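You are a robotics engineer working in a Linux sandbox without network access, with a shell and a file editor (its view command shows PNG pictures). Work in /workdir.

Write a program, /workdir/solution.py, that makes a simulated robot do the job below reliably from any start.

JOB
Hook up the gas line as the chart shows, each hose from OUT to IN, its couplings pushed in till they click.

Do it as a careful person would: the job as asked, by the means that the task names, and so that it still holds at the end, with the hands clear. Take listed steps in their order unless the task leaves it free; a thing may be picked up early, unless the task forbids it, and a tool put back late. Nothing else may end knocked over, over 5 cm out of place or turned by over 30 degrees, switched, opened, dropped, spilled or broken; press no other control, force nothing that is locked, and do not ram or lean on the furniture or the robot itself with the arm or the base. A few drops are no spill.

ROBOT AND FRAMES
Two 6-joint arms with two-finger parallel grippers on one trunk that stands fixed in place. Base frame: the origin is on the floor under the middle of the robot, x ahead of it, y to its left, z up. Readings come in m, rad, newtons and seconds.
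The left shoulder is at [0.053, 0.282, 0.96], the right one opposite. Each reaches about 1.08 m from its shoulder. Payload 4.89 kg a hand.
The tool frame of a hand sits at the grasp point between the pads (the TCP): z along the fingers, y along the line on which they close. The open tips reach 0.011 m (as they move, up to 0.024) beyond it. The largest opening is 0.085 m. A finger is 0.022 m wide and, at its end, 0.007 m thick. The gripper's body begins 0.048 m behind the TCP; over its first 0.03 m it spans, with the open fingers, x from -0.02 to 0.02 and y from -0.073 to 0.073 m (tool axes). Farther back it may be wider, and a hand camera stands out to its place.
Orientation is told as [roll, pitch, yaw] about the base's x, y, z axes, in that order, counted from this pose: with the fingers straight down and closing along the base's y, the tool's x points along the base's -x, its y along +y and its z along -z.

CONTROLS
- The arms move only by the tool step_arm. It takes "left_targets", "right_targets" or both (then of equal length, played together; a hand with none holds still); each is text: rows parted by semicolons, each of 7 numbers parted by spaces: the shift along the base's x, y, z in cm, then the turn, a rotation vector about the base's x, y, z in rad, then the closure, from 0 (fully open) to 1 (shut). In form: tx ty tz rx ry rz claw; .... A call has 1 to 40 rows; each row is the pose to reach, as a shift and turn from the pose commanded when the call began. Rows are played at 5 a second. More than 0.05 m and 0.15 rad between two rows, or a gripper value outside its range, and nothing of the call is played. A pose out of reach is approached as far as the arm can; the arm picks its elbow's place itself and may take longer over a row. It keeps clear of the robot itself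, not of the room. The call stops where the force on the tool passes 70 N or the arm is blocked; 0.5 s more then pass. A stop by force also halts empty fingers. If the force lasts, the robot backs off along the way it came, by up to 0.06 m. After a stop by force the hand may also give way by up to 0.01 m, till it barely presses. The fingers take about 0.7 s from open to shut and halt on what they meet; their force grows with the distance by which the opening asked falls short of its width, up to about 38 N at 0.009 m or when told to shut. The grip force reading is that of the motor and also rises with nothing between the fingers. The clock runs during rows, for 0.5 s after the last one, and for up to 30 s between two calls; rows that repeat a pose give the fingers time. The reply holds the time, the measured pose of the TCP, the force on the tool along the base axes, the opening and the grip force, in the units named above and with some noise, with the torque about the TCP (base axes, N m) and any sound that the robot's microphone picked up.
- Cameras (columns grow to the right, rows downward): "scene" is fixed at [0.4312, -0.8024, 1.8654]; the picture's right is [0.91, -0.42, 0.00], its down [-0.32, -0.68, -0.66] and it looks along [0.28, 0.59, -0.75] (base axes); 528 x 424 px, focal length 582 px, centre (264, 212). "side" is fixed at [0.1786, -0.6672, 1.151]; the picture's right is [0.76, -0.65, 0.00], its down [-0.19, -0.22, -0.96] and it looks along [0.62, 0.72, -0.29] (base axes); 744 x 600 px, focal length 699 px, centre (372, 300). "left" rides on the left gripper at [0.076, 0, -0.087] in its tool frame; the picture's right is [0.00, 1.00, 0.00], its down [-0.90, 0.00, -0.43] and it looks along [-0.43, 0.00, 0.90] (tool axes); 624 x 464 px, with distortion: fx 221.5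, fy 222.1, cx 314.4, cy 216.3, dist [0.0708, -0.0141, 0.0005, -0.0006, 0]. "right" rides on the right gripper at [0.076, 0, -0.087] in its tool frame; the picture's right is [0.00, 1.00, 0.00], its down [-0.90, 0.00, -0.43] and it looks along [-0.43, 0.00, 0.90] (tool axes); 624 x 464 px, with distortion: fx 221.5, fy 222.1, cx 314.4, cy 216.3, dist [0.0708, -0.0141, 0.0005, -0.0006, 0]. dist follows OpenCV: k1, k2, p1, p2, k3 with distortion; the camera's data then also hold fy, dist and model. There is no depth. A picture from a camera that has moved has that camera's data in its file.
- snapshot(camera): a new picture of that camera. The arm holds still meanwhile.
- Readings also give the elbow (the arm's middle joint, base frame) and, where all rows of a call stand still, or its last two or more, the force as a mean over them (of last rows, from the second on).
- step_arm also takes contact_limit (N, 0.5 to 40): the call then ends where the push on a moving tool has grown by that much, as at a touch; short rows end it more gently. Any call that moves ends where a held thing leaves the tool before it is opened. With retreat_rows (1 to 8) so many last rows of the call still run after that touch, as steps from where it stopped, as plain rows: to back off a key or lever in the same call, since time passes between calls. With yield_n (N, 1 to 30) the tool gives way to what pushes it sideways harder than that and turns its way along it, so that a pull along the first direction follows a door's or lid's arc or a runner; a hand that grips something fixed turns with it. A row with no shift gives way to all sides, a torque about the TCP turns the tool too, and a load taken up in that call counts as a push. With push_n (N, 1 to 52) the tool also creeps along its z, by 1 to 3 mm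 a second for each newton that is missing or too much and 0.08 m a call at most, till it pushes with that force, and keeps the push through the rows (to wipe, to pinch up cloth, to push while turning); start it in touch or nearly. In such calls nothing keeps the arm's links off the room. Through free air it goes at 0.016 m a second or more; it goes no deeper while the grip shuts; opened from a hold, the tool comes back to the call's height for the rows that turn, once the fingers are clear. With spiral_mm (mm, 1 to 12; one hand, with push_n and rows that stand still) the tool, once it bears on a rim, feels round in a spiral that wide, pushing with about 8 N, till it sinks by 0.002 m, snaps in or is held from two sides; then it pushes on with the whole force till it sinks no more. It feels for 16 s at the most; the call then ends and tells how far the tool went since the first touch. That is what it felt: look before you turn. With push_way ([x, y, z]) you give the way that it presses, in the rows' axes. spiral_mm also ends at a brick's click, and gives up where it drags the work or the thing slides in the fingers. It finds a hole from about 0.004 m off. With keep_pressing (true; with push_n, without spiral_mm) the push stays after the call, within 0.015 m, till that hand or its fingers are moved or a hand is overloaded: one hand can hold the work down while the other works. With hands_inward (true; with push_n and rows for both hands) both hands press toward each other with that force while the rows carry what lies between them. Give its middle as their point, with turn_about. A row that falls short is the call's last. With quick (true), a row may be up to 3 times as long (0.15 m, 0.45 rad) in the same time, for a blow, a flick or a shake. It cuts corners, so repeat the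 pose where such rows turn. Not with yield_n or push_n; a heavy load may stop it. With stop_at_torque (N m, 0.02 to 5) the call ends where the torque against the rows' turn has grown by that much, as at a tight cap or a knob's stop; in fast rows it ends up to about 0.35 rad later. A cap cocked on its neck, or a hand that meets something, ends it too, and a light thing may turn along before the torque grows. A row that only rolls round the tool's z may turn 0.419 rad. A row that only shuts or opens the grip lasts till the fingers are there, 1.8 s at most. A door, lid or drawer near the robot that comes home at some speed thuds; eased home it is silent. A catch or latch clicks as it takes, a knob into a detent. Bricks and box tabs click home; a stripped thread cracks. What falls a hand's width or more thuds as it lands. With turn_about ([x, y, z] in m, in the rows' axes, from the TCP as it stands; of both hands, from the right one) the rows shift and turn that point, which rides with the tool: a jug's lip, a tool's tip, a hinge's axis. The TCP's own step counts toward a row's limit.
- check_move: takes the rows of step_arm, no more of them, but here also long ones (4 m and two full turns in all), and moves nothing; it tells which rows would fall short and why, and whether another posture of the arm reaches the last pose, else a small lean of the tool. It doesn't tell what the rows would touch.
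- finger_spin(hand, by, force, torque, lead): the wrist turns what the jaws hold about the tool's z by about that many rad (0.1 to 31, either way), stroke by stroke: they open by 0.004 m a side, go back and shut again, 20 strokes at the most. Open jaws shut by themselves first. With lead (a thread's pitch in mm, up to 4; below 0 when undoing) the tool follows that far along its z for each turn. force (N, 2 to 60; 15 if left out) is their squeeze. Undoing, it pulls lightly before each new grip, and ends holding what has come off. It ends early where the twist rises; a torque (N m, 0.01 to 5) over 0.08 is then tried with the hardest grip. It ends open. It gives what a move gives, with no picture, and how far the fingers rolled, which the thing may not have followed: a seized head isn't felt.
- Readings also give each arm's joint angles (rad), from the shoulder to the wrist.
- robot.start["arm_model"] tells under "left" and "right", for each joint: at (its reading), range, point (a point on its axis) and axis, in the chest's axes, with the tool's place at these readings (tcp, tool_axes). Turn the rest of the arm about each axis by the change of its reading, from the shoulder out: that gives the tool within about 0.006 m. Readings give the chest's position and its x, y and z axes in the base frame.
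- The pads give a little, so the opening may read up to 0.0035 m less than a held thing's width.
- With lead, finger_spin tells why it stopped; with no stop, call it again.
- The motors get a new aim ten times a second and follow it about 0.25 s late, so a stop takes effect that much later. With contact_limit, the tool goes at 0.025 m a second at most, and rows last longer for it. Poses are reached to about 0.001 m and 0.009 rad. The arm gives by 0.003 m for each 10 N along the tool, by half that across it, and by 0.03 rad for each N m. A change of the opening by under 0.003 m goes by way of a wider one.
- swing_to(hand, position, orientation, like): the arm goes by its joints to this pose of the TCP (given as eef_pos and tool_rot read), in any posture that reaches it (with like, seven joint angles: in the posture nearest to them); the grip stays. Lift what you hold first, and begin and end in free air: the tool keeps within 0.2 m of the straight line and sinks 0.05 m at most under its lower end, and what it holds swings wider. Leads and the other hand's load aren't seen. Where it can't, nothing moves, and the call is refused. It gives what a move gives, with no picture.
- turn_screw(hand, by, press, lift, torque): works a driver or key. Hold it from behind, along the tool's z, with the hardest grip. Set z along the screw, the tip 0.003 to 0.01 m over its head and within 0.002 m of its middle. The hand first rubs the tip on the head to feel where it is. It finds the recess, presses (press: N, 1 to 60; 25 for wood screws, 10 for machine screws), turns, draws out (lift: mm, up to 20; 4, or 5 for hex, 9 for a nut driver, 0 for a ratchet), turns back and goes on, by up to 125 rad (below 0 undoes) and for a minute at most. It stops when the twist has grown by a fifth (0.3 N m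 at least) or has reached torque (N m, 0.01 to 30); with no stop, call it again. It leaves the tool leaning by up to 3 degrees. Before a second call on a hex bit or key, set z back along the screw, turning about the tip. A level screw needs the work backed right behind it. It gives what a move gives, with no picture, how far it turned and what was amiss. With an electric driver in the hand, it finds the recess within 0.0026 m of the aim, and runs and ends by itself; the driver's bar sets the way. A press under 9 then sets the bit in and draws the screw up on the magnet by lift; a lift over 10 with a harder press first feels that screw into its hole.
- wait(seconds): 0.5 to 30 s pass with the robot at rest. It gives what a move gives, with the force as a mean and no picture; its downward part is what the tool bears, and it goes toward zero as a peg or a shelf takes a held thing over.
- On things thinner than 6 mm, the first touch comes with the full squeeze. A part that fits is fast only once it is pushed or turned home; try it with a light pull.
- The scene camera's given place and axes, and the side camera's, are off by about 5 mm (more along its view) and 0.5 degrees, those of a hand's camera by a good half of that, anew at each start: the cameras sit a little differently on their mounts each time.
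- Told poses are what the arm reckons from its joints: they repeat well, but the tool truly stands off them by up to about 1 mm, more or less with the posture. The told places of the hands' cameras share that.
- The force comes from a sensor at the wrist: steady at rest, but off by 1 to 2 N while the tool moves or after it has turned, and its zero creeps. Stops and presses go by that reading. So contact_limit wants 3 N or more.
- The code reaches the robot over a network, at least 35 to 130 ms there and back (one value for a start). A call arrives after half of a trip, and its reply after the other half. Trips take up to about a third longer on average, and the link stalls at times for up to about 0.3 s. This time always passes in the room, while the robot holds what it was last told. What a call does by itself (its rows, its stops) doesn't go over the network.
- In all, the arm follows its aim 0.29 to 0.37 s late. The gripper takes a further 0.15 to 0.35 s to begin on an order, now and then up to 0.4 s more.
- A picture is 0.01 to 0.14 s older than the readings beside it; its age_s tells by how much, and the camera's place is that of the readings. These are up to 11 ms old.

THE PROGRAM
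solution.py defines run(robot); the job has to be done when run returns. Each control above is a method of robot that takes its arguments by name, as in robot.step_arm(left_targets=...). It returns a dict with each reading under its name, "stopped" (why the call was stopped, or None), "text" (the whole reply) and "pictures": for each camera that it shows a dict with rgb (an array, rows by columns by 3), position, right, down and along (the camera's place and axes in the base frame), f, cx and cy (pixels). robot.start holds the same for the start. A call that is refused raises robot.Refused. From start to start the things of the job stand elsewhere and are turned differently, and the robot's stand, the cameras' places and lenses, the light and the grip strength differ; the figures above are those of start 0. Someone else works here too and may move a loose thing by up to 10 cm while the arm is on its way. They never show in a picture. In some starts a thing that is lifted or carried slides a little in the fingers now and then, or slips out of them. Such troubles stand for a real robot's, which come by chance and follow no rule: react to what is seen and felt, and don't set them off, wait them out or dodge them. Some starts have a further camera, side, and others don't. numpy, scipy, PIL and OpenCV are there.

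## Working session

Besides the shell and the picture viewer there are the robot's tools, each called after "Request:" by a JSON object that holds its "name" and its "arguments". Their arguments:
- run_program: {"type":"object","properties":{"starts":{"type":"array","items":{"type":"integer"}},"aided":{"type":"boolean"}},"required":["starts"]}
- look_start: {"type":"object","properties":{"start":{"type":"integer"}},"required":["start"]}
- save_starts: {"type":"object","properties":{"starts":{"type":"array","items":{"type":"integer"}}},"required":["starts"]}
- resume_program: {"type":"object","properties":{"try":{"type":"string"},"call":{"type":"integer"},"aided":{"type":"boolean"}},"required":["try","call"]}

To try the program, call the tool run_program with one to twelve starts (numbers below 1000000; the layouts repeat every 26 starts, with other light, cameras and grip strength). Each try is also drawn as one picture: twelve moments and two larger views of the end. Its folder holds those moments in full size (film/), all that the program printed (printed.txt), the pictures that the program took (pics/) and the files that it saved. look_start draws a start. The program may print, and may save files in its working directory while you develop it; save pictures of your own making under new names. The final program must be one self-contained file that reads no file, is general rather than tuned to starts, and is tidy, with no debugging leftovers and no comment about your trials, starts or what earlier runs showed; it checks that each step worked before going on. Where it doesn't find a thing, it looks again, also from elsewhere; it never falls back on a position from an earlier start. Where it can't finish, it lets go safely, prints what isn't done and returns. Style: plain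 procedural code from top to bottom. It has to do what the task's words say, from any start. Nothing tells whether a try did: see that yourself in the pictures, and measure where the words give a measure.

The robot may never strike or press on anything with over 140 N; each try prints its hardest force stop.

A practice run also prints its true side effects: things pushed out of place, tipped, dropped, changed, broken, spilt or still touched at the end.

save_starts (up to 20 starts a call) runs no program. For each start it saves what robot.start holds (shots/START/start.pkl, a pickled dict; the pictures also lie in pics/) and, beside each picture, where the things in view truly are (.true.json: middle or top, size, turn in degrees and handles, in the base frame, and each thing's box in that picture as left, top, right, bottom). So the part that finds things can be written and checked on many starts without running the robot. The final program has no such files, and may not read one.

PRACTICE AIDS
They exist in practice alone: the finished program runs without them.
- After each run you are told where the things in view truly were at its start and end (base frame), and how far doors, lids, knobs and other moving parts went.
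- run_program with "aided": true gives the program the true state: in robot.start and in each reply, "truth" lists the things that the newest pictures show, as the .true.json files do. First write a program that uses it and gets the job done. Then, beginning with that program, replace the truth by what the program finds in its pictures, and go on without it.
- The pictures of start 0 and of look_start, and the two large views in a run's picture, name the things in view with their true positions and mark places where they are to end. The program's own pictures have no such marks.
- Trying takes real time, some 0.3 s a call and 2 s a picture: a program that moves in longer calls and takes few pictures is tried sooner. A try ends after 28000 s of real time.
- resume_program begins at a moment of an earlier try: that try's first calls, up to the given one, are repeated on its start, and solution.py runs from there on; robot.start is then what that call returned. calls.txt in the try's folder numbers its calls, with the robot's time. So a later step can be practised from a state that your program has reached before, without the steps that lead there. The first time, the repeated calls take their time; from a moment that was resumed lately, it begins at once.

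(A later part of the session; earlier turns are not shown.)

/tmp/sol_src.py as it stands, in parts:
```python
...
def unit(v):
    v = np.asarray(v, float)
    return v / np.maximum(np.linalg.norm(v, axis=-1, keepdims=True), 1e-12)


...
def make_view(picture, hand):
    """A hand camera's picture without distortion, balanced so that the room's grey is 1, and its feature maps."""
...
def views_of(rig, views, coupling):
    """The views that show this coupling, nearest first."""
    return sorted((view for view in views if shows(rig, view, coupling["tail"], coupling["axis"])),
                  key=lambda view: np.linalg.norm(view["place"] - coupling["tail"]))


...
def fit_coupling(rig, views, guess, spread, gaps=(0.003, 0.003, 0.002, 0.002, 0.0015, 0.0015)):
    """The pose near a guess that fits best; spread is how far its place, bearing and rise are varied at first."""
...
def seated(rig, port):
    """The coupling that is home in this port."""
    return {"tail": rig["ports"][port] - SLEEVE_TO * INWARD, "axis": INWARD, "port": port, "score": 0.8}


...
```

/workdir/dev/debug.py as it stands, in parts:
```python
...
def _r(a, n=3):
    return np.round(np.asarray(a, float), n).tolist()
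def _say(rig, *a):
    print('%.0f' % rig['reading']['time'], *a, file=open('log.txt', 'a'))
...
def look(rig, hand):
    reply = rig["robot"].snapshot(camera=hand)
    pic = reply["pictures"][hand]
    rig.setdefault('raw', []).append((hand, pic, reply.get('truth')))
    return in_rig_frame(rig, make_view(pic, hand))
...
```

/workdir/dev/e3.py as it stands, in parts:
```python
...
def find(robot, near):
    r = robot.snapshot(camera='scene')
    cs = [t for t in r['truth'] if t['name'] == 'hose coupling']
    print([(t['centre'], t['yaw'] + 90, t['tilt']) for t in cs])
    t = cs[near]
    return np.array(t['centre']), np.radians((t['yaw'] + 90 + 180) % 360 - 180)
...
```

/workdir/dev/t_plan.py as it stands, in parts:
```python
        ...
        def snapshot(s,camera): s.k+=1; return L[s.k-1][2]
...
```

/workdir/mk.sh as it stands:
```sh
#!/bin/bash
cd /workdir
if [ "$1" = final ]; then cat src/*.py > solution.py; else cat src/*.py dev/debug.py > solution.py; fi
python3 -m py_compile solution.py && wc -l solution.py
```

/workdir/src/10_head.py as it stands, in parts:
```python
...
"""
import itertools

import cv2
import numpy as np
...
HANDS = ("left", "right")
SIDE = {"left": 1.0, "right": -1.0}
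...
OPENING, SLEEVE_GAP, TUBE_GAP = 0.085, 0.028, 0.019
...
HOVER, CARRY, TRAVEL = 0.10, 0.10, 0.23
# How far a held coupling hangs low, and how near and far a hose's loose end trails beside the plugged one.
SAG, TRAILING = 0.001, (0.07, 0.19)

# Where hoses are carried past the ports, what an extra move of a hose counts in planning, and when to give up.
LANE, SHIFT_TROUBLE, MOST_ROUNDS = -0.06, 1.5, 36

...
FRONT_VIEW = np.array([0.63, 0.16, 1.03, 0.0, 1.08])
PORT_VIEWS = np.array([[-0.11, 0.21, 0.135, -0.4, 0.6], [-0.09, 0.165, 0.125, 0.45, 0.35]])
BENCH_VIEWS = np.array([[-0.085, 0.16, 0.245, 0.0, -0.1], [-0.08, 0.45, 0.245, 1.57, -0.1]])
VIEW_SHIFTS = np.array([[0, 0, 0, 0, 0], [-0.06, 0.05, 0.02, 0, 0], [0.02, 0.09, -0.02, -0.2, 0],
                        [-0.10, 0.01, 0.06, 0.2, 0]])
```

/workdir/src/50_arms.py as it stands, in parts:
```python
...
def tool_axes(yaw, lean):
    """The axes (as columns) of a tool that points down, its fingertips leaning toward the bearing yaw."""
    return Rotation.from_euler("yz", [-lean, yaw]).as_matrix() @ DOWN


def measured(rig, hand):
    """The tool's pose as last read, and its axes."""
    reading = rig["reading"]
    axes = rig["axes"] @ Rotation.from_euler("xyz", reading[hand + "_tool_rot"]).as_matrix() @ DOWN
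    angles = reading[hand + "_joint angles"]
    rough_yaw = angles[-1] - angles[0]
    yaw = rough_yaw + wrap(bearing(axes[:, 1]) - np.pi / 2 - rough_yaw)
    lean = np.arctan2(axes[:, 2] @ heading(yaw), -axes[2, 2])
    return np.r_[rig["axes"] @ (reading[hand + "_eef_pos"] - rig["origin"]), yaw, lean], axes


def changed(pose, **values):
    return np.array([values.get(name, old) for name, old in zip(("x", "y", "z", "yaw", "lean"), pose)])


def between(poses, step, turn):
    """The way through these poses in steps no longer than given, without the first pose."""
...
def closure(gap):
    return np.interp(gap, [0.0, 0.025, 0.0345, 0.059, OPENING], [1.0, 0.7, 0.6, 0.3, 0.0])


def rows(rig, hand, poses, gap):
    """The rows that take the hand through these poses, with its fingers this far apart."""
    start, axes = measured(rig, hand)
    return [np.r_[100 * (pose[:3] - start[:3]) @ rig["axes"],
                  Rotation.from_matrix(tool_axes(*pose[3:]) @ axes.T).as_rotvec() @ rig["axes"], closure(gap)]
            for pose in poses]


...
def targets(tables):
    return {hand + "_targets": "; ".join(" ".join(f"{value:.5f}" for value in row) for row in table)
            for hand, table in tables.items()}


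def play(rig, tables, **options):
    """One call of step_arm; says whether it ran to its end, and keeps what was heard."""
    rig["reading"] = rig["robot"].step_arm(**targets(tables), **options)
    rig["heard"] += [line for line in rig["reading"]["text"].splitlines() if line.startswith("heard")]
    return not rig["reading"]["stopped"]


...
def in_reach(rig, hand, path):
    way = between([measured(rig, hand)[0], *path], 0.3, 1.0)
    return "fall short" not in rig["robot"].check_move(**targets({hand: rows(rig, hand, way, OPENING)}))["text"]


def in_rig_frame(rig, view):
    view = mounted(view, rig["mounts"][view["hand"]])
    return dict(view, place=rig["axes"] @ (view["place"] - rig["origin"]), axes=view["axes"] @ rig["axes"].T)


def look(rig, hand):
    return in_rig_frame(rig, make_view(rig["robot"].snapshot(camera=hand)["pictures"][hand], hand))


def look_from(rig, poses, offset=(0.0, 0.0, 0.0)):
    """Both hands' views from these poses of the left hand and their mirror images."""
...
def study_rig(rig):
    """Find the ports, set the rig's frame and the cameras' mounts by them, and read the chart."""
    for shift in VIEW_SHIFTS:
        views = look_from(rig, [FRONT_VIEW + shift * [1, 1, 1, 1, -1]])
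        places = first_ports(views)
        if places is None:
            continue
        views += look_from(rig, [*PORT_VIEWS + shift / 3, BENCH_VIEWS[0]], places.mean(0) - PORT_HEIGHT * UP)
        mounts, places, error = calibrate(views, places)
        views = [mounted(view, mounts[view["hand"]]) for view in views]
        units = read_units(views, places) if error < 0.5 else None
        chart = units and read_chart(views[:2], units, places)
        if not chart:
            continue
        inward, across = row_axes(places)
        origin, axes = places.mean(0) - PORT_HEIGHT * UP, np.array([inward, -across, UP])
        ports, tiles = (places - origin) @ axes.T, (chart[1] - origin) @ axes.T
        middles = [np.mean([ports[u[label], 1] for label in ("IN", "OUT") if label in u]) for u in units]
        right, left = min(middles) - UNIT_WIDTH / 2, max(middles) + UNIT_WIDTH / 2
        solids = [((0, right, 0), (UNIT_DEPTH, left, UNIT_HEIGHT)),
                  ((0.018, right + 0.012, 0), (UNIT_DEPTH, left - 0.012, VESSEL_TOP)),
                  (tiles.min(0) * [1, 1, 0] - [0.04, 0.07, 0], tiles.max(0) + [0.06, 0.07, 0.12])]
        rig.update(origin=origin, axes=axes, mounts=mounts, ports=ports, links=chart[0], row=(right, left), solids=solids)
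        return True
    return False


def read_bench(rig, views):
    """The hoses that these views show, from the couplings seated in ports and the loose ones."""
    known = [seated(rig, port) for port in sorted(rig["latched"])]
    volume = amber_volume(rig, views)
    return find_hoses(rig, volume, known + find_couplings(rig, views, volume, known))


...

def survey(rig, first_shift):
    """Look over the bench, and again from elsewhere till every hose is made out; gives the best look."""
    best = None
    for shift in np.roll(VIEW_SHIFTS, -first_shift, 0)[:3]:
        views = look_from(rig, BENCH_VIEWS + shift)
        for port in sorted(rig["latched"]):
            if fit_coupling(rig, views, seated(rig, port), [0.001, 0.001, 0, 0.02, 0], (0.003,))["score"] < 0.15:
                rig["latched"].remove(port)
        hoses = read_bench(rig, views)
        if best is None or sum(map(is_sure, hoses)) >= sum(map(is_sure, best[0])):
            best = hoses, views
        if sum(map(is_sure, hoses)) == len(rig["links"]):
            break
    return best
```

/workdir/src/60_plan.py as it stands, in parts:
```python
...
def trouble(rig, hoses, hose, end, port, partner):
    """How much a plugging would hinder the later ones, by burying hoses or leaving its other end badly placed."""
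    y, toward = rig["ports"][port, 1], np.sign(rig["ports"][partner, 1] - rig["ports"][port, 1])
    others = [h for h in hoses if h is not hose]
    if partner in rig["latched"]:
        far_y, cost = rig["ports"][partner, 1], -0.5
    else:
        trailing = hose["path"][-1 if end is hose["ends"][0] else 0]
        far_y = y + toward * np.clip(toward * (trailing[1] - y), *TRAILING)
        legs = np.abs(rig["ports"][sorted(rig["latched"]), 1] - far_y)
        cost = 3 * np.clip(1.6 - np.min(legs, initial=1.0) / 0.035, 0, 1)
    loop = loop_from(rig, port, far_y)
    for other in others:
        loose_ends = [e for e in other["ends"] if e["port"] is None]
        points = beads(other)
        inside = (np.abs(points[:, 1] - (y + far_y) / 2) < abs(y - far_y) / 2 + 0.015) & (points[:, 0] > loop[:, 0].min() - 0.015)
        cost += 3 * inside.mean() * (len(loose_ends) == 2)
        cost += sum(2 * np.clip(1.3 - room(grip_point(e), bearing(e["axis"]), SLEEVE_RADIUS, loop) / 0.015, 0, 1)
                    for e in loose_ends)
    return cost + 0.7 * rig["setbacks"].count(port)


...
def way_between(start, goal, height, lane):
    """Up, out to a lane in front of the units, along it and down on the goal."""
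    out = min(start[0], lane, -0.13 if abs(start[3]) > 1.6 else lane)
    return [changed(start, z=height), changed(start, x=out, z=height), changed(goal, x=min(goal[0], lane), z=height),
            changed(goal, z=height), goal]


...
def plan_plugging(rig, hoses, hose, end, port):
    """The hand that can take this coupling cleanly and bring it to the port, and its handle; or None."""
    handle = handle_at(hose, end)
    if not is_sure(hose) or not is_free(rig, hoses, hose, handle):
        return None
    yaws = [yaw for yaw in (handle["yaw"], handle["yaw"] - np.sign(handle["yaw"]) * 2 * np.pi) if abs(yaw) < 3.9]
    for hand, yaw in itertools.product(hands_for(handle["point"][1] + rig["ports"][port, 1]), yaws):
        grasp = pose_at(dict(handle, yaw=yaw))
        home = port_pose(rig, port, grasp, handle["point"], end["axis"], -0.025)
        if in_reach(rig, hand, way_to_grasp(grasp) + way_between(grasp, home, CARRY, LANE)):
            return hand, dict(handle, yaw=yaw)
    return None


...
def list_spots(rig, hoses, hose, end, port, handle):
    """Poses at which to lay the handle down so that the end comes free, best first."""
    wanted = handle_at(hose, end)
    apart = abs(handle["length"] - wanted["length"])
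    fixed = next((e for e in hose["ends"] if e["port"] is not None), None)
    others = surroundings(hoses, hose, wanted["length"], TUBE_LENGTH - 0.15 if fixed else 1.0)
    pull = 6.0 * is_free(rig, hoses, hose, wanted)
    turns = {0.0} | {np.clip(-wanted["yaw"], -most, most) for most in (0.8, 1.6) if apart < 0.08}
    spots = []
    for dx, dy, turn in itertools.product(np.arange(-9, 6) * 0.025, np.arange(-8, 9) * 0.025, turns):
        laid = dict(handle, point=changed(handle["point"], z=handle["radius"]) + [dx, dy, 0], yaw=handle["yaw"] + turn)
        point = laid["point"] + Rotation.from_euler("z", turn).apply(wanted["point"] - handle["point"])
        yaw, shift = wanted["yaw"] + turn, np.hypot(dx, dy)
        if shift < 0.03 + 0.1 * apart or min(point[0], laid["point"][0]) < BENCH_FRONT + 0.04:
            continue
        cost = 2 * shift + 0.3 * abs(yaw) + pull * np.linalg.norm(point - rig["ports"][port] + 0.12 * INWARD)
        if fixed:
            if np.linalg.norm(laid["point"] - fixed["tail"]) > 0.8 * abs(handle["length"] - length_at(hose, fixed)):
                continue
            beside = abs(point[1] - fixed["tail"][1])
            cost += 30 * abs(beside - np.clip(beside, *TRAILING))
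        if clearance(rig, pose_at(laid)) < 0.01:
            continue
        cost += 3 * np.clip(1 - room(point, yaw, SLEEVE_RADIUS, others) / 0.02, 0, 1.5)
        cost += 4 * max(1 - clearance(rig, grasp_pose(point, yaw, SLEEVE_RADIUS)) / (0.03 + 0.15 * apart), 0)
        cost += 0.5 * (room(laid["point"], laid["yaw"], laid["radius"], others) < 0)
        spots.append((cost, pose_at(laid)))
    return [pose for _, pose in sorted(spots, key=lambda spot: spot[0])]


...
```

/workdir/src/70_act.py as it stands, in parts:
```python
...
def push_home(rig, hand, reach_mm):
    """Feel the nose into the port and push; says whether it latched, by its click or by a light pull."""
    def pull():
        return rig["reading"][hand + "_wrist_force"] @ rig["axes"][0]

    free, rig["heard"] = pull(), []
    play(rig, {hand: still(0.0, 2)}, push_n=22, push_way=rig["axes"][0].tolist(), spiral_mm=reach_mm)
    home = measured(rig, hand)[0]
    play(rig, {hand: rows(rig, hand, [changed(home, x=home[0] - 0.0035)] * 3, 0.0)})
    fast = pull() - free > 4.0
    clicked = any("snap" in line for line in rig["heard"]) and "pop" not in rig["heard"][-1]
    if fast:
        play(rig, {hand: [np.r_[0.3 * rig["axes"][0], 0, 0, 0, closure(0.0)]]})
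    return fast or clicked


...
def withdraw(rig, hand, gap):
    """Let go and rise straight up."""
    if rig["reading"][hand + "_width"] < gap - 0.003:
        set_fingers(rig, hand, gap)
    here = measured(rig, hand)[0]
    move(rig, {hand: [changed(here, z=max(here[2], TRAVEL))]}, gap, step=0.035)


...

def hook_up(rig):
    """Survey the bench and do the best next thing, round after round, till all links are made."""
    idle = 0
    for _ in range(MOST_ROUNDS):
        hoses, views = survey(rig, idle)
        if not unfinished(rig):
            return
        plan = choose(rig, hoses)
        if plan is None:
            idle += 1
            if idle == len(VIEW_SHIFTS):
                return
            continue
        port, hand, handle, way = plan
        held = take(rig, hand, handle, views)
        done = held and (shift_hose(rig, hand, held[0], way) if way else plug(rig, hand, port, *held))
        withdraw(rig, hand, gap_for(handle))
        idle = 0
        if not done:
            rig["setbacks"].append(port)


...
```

```bash
cd /workdir && python3 - <<'E'
import re
def sub(f,a,b,n=1):
    s=open(f).read(); assert s.count(a)>=1,(f,a); open(f,'w').write(s.replace(a,b) if n==0 else s.replace(a,b,n))
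f='src/50_arms.py'
sub(f,"rough_yaw = angles[-1] - angles[0]","rough_yaw = SIDE[hand] * (angles[-1] - angles[0])")
sub(f,'''    return [np.r_[100 * (pose[:3] - start[:3]) @ rig["axes"],
                  Rotation.from_matrix(tool_axes(*pose[3:]) @ axes.T).as_rotvec() @ rig["axes"], closure(gap)]
            for pose in poses]
''','''    table, turn = [], np.zeros(3)
    for pose in poses:
        short = Rotation.from_matrix(tool_axes(*pose[3:]) @ axes.T).as_rotvec()
        long = short - 2 * np.pi * unit(short)
        turn = short if np.linalg.norm(short - turn) <= np.linalg.norm(long - turn) else long
        table.append(np.r_[100 * (pose[:3] - start[:3]) @ rig["axes"], turn @ rig["axes"], closure(gap)])
    return table
''')
sub(f,'''def play(rig, tables, **options):
    """One call of step_arm; says whether it ran to its end, and keeps what was heard."""
    rig["reading"] = rig["robot"].step_arm(**targets(tables), **options)
    rig["heard"] += [line for line in rig["reading"]["text"].splitlines() if line.startswith("heard")]
    return not rig["reading"]["stopped"]
''','''def listen(rig, reply):
    """Keep the sounds that a reply tells of, and hand it on."""
    for line in reply["text"].splitlines():
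        if line.startswith("heard"):
            rig["heard"] += re.findall("snap|pop", line)
    return reply


def play(rig, tables, **options):
    """One call of step_arm; says whether it ran to its end."""
    rig["reading"] = listen(rig, rig["robot"].step_arm(**targets(tables), **options))
    return not rig["reading"]["stopped"]
''')
sub(f,'''    return "fall short" not in rig["robot"].check_move(**targets({hand: rows(rig, hand, way, OPENING)}))["text"]
''','''    reply = listen(rig, rig["robot"].check_move(**targets({hand: rows(rig, hand, way, OPENING)})))
    return "fall short" not in reply["text"]
''')
sub(f,'''    return in_rig_frame(rig, make_view(rig["robot"].snapshot(camera=hand)["pictures"][hand], hand))
''','''    reply = listen(rig, rig["robot"].snapshot(camera=hand))
    return in_rig_frame(rig, make_view(reply["pictures"][hand], hand))
''')
sub(f,"look_from(rig, [*PORT_VIEWS + shift / 3, BENCH_VIEWS[0]], places","look_from(rig, PORT_VIEWS + shift / 3, places")
sub(f,'''def survey(rig, first_shift):
    """Look over the bench, and again from elsewhere till every hose is made out; gives the best look."""
    best = None
    for shift in np.roll(VIEW_SHIFTS, -first_shift, 0)[:3]:
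        views = look_from(rig, BENCH_VIEWS + shift)
        for port in sorted(rig["latched"]):
            if fit_coupling(rig, views, seated(rig, port), [0.001, 0.001, 0, 0.02, 0], (0.003,))["score"] < 0.15:
                rig["latched"].remove(port)
        hoses = read_bench(rig, views)
        if best is None or sum(map(is_sure, hoses)) >= sum(map(is_sure, best[0])):
            best = hoses, views
        if sum(map(is_sure, hoses)) == len(rig["links"]):
            break
    return best
''','''def looks_empty(rig, views, port):
    coupling = seated(rig, port)
    fit = fit_coupling(rig, views, coupling, [0.001, 0.001, 0, 0.02, 0], (0.003,))
    return bool(views_of(rig, views, coupling)) and fit["score"] < 0.3


def survey(rig, first_shift):
    """Look over the bench, and again from elsewhere till all is made out; gives the best look's hoses and views.

    A latched port counts as open again if it looks empty in every look, or in one after a coupling was heard to pop.
    """
    looks, doubted = [], set(rig["latched"])
    for number, shift in enumerate(np.roll(VIEW_SHIFTS, -first_shift, 0)[:3]):
        views = look_from(rig, BENCH_VIEWS + shift)
        doubted = {port for port in doubted if looks_empty(rig, views, port)}
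        if doubted and ("pop" in rig["heard"] or number == 2):
            rig["latched"] -= doubted
            looks, doubted, rig["heard"] = [], set(), []
        looks.append((read_bench(rig, views), views))
        if not doubted and sum(map(is_sure, looks[-1][0])) == len(rig["links"]):
            break
    return max(reversed(looks), key=lambda entry: sum(map(is_sure, entry[0])))
''')
f='src/10_head.py'
sub(f,"import itertools\n","import itertools\nimport re\n")
sub(f,"SAG, TRAILING = 0.001, (0.07, 0.19)","SAG, TRAILING = 0.001, (0.08, 0.215)")
sub(f,"-0.06, 1.5, 36","-0.06, 3.0, 36")
sub(f,"[-0.09, 0.165, 0.125, 0.45, 0.35]])","[-0.09, 0.165, 0.125, 0.45, 0.35],\n                       [-0.10, 0.16, 0.24, 0.0, -0.1]])")
sub(f,"[[-0.085, 0.16, 0.245, 0.0, -0.1], [-0.08, 0.45,","[[-0.055, 0.16, 0.27, 0.0, -0.15], [-0.08, 0.45,")
f='src/60_plan.py'
sub(f,'''        cost = 3 * np.clip(1.6 - np.min(legs, initial=1.0) / 0.035, 0, 1)
''','''        cost = 3 * np.clip(1.6 - np.min(legs, initial=1.0) / 0.035, 0, 1) + 4 * (toward * (trailing[1] - y) < -0.05)
''')
sub(f,"way_between(grasp, home, CARRY, LANE)):","way_between(grasp, home, CARRY, LANE) + [changed(home, z=TRAVEL)]):")
sub(f,'''        if fixed:
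            if np.linalg.norm(laid["point"] - fixed["tail"]) > 0.8 *''','''        cost += 5 * max(point[0] - LANE, 0)
        if fixed:
            if np.linalg.norm(laid["point"] - fixed["tail"]) > 0.7 *''')
f='src/70_act.py'
sub(f,'''    clicked = any("snap" in line for line in rig["heard"]) and "pop" not in rig["heard"][-1]
''','''    clicked = rig["heard"][earlier:][-1:] == ["snap"]
''')
sub(f,'''free, rig["heard"] = pull(), []''','''free, earlier = pull(), len(rig["heard"])''')
sub(f,'''    hook_up(rig)
''','''    try:
        hook_up(rig)
    except robot.Refused as refusal:
        print("A move was refused:", refusal)
        for hand in HANDS:
            withdraw(rig, hand, SLEEVE_GAP)
''')
f='dev/debug.py'
sub(f,'''    reply = rig["robot"].snapshot(camera=hand)
''','''    reply = listen(rig, rig["robot"].snapshot(camera=hand))
''')
s=open(f).read()
s+='''
_in_reach = in_reach
def in_reach(rig, hand, path):
    ok = _in_reach(rig, hand, path)
    if not ok:
        way = between([measured(rig, hand)[0], *path], 0.3, 1.0)
        t = rig["robot"].check_move(**targets({hand: rows(rig, hand, way, OPENING)}))["text"]
        m = re.search(r'row (\\d+)', t[t.find('fall short') - 40:] if t.find('fall short') > 40 else t)
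        _say(rig, '    unreach', hand, _r(path[2], 2), m and _r(way[min(int(m.group(1)), len(way)) - 1], 2), t[t.find('fall short') + 10:][:110].replace('\\n', ' '))
    return ok
'''
open(f,'w').write(s)
E
cat > dev/judge.py <<'E'
# judge.py run-prefix...: short account of each try from its log
import sys,glob,re,os
for a in sys.argv[1:]:
    for d in sorted(glob.glob('runs/'+a+'*'),key=lambda d:int(d.split('start')[1])):
        if not os.path.exists(d+'/log.txt'): continue
        L=open(d+'/log.txt').read().splitlines()
        c=lambda k:sum(k in l for l in L)
        seq=''.join((('s' if 'SHIFT' in l else ' ')+re.search(r'plan \((\d)',l).group(1) if 'plan (' in l else ' ?' if 'plan None' in l else '!t' if 'take False' in l else '!p' if 'plug False' in l else '!h' if 'push_home False' in l else '!s' if 'shift_hose False' in l else '*POP' if 'pop' in l else '') for l in L).replace('s',' s').replace('! s','!s')
        print(os.path.basename(d),L[-1].split()[0]+'s','surveys',c('survey'),'|',seq,'|',open(d+'/printed.txt').read().strip().splitlines()[-1:][0][:40] if open(d+'/printed.txt').read().strip() else '')
E
./mk.sh
```

```text
1193 solution.py
```

Request:
{"name": "run_program", "arguments": {"starts": [0,1,2,3,5,14,16,25], "aided": true}}

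```text
start 0: the program ran to its end; ended at 344 s after 177 calls; force stops 0; side effects: none; picture: runs/011_start0/film.png
truly, at the start (base frame, m): amber hose middle [0.723, 0.448, 0.729]; hose coupling middle [0.839, 0.495, 0.733], turned -91.0 degrees; hose coupling middle [0.838, 0.399, 0.733], turned -91.0 degrees; amber hose middle [0.683, 0.286, 0.729]; hose coupling middle [0.779, 0.205, 0.733], turned -153.0 degrees; hose coupling middle [0.694, 0.161, 0.733], turned -153.0 degrees; amber hose middle [0.724, -0.323, 0.729]; hose coupling middle [0.844, -0.286, 0.733], turned -95.0 degrees; hose coupling middle [0.835, -0.381, 0.733], turned -95.0 degrees; amber hose middle [0.768, -0.136, 0.729]; hose coupling middle [0.661, -0.072, 0.733], turned 36.0 degrees; hose coupling middle [0.738, -0.015, 0.733], turned 36.0 degrees
truly, at the end (base frame, m): amber hose middle [0.751, 0.177, 0.752]; hose coupling middle [0.857, 0.28, 0.767], turned -90.0 degrees; hose coupling middle [0.857, 0.074, 0.767], turned -90.0 degrees; amber hose middle [0.747, 0.107, 0.747]; hose coupling middle [0.857, 0.189, 0.767], turned -90.0 degrees; hose coupling middle [0.857, 0.026, 0.767], turned -90.0 degrees; amber hose middle [0.745, -0.134, 0.748]; hose coupling middle [0.857, -0.065, 0.767], turned -90.0 degrees; hose coupling middle [0.857, -0.204, 0.767], turned -90.0 degrees; amber hose middle [0.771, -0.008, 0.751]; hose coupling middle [0.857, 0.141, 0.767], turned -89.0 degrees; hose coupling middle [0.857, -0.156, 0.767], turned -91.0 degrees; notebook middle [1.13, 0.52, 0.731], turned -86.0 degrees
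The gas line is hooked up as the chart shows.

start 1: the program ran to its end; ended at 813 s after 463 calls; force stops 0; side effects: none; picture: runs/011_start1/film.png
truly, at the start (base frame, m): amber hose middle [0.662, 0.365, 0.729]; hose coupling middle [0.753, 0.451, 0.733], turned -69.0 degrees; hose coupling middle [0.787, 0.361, 0.733], turned -69.0 degrees; amber hose middle [0.784, 0.089, 0.729]; hose coupling middle [0.837, -0.024, 0.733], turned -177.0 degrees; hose coupling middle [0.741, -0.028, 0.733], turned -177.0 degrees; amber hose middle [0.717, -0.34, 0.73]; hose coupling middle [0.824, -0.278, 0.734], turned -82.0 degrees; hose coupling middle [0.838, -0.371, 0.733], turned -83.0 degrees; amber hose middle [0.733, -0.241, 0.731]; hose coupling middle [0.723, -0.114, 0.733], turned -16.0 degrees; hose coupling middle [0.811, -0.148, 0.733], turned -19.0 degrees
truly, at the end (base frame, m): amber hose middle [0.752, 0.177, 0.747]; hose coupling middle [0.857, 0.28, 0.767], turned -90.0 degrees; hose coupling middle [0.857, 0.074, 0.767], turned -90.0 degrees; amber hose middle [0.748, 0.118, 0.749]; hose coupling middle [0.857, 0.189, 0.768], turned -90.0 degrees; hose coupling middle [0.856, 0.026, 0.767], turned -89.0 degrees; amber hose middle [0.704, -0.154, 0.729]; hose coupling middle [0.693, -0.023, 0.733], turned -27.0 degrees; hose coupling middle [0.858, -0.122, 0.733], turned -68.0 degrees; amber hose middle [0.661, -0.198, 0.74]; hose coupling middle [0.538, -0.207, 0.613], turned 23.0 degrees; hose coupling middle [0.856, -0.157, 0.767], turned -88.0 degrees
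Not done: the hose from port 3 (OUT) to port 7 (IN), counted from the left.
Not done: the hose from port 8 (OUT) to port 6 (IN), counted from the left.

start 2: the program ran to its end; ended at 387 s after 204 calls; force stops 0; side effects: none; picture: runs/011_start2/film.png
truly, at the start (base frame, m): amber hose middle [0.832, 0.448, 0.729]; hose coupling middle [0.956, 0.433, 0.733], turned -120.0 degrees; hose coupling middle [0.909, 0.349, 0.733], turned -120.0 degrees; amber hose middle [0.809, 0.137, 0.729]; hose coupling middle [0.81, 0.012, 0.733], turned 158.0 degrees; hose coupling middle [0.721, 0.048, 0.733], turned 158.0 degrees; amber hose middle [0.87, -0.359, 0.729]; hose coupling middle [0.986, -0.312, 0.733], turned -90.0 degrees; hose coupling middle [0.985, -0.408, 0.733], turned -90.0 degrees; amber hose middle [0.71, -0.159, 0.729]; hose coupling middle [0.639, -0.055, 0.733], turned 12.0 degrees; hose coupling middle [0.733, -0.036, 0.733], turned 12.0 degrees
truly, at the end (base frame, m): amber hose middle [0.751, 0.125, 0.753]; hose coupling middle [0.857, 0.23, 0.768], turned -90.0 degrees; hose coupling middle [0.857, 0.024, 0.768], turned -90.0 degrees; amber hose middle [0.747, 0.057, 0.747]; hose coupling middle [0.857, 0.139, 0.767], turned -90.0 degrees; hose coupling middle [0.856, -0.024, 0.767], turned -90.0 degrees; amber hose middle [0.745, -0.182, 0.75]; hose coupling middle [0.856, -0.115, 0.767], turned -90.0 degrees; hose coupling middle [0.857, -0.254, 0.768], turned -90.0 degrees; amber hose middle [0.77, -0.058, 0.755]; hose coupling middle [0.857, 0.091, 0.767], turned -89.0 degrees; hose coupling middle [0.857, -0.206, 0.767], turned -91.0 degrees; notebook middle [1.13, 0.47, 0.731], turned -86.0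 degrees
The gas line is hooked up as the chart shows.

start 3: the program ran to its end; ended at 362 s after 190 calls; force stops 0; side effects: none; picture: runs/011_start3/film.png
truly, at the start (base frame, m): amber hose middle [0.748, 0.421, 0.729]; hose coupling middle [0.852, 0.489, 0.733], turned -79.0 degrees; hose coupling middle [0.87, 0.395, 0.733], turned -79.0 degrees; amber hose middle [0.726, 0.184, 0.729]; hose coupling middle [0.79, 0.076, 0.733], turned -172.0 degrees; hose coupling middle [0.695, 0.063, 0.733], turned -172.0 degrees; amber hose middle [0.68, -0.354, 0.729]; hose coupling middle [0.778, -0.277, 0.733], turned -74.0 degrees; hose coupling middle [0.804, -0.369, 0.733], turned -74.0 degrees; amber hose middle [0.802, -0.146, 0.729]; hose coupling middle [0.732, -0.043, 0.733], turned 11.0 degrees; hose coupling middle [0.827, -0.024, 0.733], turned 11.0 degrees
truly, at the end (base frame, m): amber hose middle [0.751, 0.177, 0.751]; hose coupling middle [0.856, 0.28, 0.767], turned -90.0 degrees; hose coupling middle [0.857, 0.074, 0.767], turned -90.0 degrees; amber hose middle [0.747, 0.108, 0.747]; hose coupling middle [0.856, 0.189, 0.767], turned -90.0 degrees; hose coupling middle [0.857, 0.026, 0.767], turned -90.0 degrees; amber hose middle [0.745, -0.135, 0.747]; hose coupling middle [0.857, -0.065, 0.767], turned -90.0 degrees; hose coupling middle [0.857, -0.204, 0.767], turned -90.0 degrees; amber hose middle [0.77, -0.006, 0.759]; hose coupling middle [0.856, 0.141, 0.767], turned -89.0 degrees; hose coupling middle [0.857, -0.156, 0.767], turned -91.0 degrees; notebook middle [1.13, 0.52, 0.731], turned -86.0 degrees
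The gas line is hooked up as the chart shows.

start 5: the program ran to its end; ended at 774 s after 407 calls; force stops 0; side effects: none; picture: runs/011_start5/film.png
truly, at the start (base frame, m): amber hose middle [0.738, 0.302, 0.731]; hose coupling middle [0.818, 0.395, 0.733], turned -64.0 degrees; hose coupling middle [0.864, 0.312, 0.733], turned -65.0 degrees; amber hose middle [0.685, 0.208, 0.731]; hose coupling middle [0.784, 0.133, 0.733], turned -150.0 degrees; hose coupling middle [0.702, 0.083, 0.733], turned -151.0 degrees; amber hose middle [0.828, -0.396, 0.729]; hose coupling middle [0.936, -0.333, 0.733], turned -83.0 degrees; hose coupling middle [0.949, -0.428, 0.733], turned -83.0 degrees; amber hose middle [0.685, -0.12, 0.729]; hose coupling middle [0.633, -0.006, 0.733], turned 2.0 degrees; hose coupling middle [0.729, -0.003, 0.733], turned 2.0 degrees
truly, at the end (base frame, m): amber hose middle [0.75, 0.127, 0.75]; hose coupling middle [0.857, 0.23, 0.767], turned -89.0 degrees; hose coupling middle [0.856, 0.025, 0.767], turned -91.0 degrees; amber hose middle [0.747, 0.058, 0.746]; hose coupling middle [0.857, 0.139, 0.768], turned -90.0 degrees; hose coupling middle [0.857, -0.024, 0.767], turned -90.0 degrees; amber hose middle [0.745, -0.185, 0.748]; hose coupling middle [0.857, -0.115, 0.767], turned -90.0 degrees; hose coupling middle [0.857, -0.254, 0.767], turned -90.0 degrees; amber hose middle [0.772, -0.062, 0.754]; hose coupling middle [0.857, 0.091, 0.767], turned -89.0 degrees; hose coupling middle [0.857, -0.206, 0.767], turned -91.0 degrees; notebook middle [1.13, 0.47, 0.731], turned -86.0 degrees
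The gas line is hooked up as the chart shows.

start 14: the program ran to its end; ended at 475 s after 252 calls; force stops 0; side effects: none; picture: runs/011_start14/film.png
truly, at the start (base frame, m): amber hose middle [0.886, 0.379, 0.729]; hose coupling middle [0.969, 0.464, 0.733], turned -61.0 degrees; hose coupling middle [1.016, 0.381, 0.733], turned -61.0 degrees; amber hose middle [0.721, 0.236, 0.729]; hose coupling middle [0.771, 0.122, 0.733], turned -179.0 degrees; hose coupling middle [0.675, 0.12, 0.733], turned -179.0 degrees; amber hose middle [0.909, -0.317, 0.729]; hose coupling middle [1.034, -0.317, 0.733], turned -113.0 degrees; hose coupling middle [0.997, -0.406, 0.733], turned -113.0 degrees; amber hose middle [0.729, -0.082, 0.729]; hose coupling middle [0.671, 0.028, 0.733], turned 5.0 degrees; hose coupling middle [0.767, 0.037, 0.733], turned 5.0 degrees
truly, at the end (base frame, m): amber hose middle [0.751, 0.183, 0.753]; hose coupling middle [0.857, 0.28, 0.767], turned -90.0 degrees; hose coupling middle [0.857, 0.074, 0.768], turned -90.0 degrees; amber hose middle [0.747, 0.108, 0.747]; hose coupling middle [0.857, 0.189, 0.767], turned -90.0 degrees; hose coupling middle [0.856, 0.026, 0.767], turned -90.0 degrees; amber hose middle [0.745, -0.133, 0.748]; hose coupling middle [0.857, -0.065, 0.767], turned -90.0 degrees; hose coupling middle [0.857, -0.204, 0.767], turned -90.0 degrees; amber hose middle [0.77, -0.007, 0.754]; hose coupling middle [0.857, 0.141, 0.767], turned -89.0 degrees; hose coupling middle [0.856, -0.156, 0.767], turned -91.0 degrees; notebook middle [1.13, 0.52, 0.731], turned -86.0 degrees
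The gas line is hooked up as the chart shows.

start 16: the program ran to its end; ended at 391 s after 211 calls; force stops 0; side effects: none; picture: runs/011_start16/film.png
truly, at the start (base frame, m): amber hose middle [0.665, 0.433, 0.729]; hose coupling middle [0.79, 0.427, 0.733], turned -116.0 degrees; hose coupling middle [0.749, 0.34, 0.733], turned -116.0 degrees; amber hose middle [0.801, 0.272, 0.729]; hose coupling middle [0.788, 0.143, 0.733], turned 155.0 degrees; hose coupling middle [0.708, 0.198, 0.733], turned 153.0 degrees; amber hose middle [0.818, -0.364, 0.729]; hose coupling middle [0.928, -0.305, 0.733], turned -84.0 degrees; hose coupling middle [0.938, -0.4, 0.733], turned -84.0 degrees; amber hose middle [0.783, -0.182, 0.729]; hose coupling middle [0.736, -0.066, 0.733], turned -1.0 degrees; hose coupling middle [0.832, -0.067, 0.733], turned -1.0 degrees
truly, at the end (base frame, m): amber hose middle [0.751, 0.176, 0.753]; hose coupling middle [0.857, 0.28, 0.767], turned -90.0 degrees; hose coupling middle [0.857, 0.074, 0.767], turned -90.0 degrees; amber hose middle [0.747, 0.107, 0.747]; hose coupling middle [0.856, 0.189, 0.767], turned -90.0 degrees; hose coupling middle [0.857, 0.026, 0.767], turned -90.0 degrees; amber hose middle [0.745, -0.134, 0.747]; hose coupling middle [0.857, -0.065, 0.767], turned -90.0 degrees; hose coupling middle [0.856, -0.204, 0.767], turned -90.0 degrees; amber hose middle [0.77, -0.006, 0.757]; hose coupling middle [0.857, 0.141, 0.767], turned -89.0 degrees; hose coupling middle [0.856, -0.156, 0.767], turned -91.0 degrees; notebook middle [1.13, 0.52, 0.731], turned -86.0 degrees
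The gas line is hooked up as the chart shows.

start 25: the program ran to its end; ended at 378 s after 203 calls; force stops 0; side effects: none; picture: runs/011_start25/film.png
truly, at the start (base frame, m): amber hose middle [0.766, 0.455, 0.729]; hose coupling middle [0.891, 0.457, 0.733], turned -112.0 degrees; hose coupling middle [0.856, 0.368, 0.733], turned -112.0 degrees; amber hose middle [0.792, 0.314, 0.729]; hose coupling middle [0.833, 0.191, 0.733], turned 170.0 degrees; hose coupling middle [0.739, 0.208, 0.733], turned 170.0 degrees; amber hose middle [0.675, -0.314, 0.729]; hose coupling middle [0.799, -0.303, 0.733], turned -108.0 degrees; hose coupling middle [0.77, -0.394, 0.733], turned -108.0 degrees; amber hose middle [0.796, -0.071, 0.729]; hose coupling middle [0.747, 0.044, 0.733], turned 1.0 degrees; hose coupling middle [0.843, 0.045, 0.733], turned 1.0 degrees
truly, at the end (base frame, m): amber hose middle [0.751, 0.177, 0.751]; hose coupling middle [0.857, 0.28, 0.767], turned -90.0 degrees; hose coupling middle [0.857, 0.074, 0.767], turned -90.0 degrees; amber hose middle [0.748, 0.098, 0.747]; hose coupling middle [0.857, 0.189, 0.767], turned -90.0 degrees; hose coupling middle [0.857, 0.026, 0.767], turned -90.0 degrees; amber hose middle [0.745, -0.134, 0.748]; hose coupling middle [0.856, -0.065, 0.767], turned -90.0 degrees; hose coupling middle [0.856, -0.204, 0.768], turned -90.0 degrees; amber hose middle [0.771, -0.007, 0.75]; hose coupling middle [0.857, 0.141, 0.767], turned -89.0 degrees; hose coupling middle [0.856, -0.156, 0.767], turned -91.0 degrees; notebook middle [1.13, 0.52, 0.731], turned -86.0 degrees
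The gas line is hooked up as the chart shows.
```

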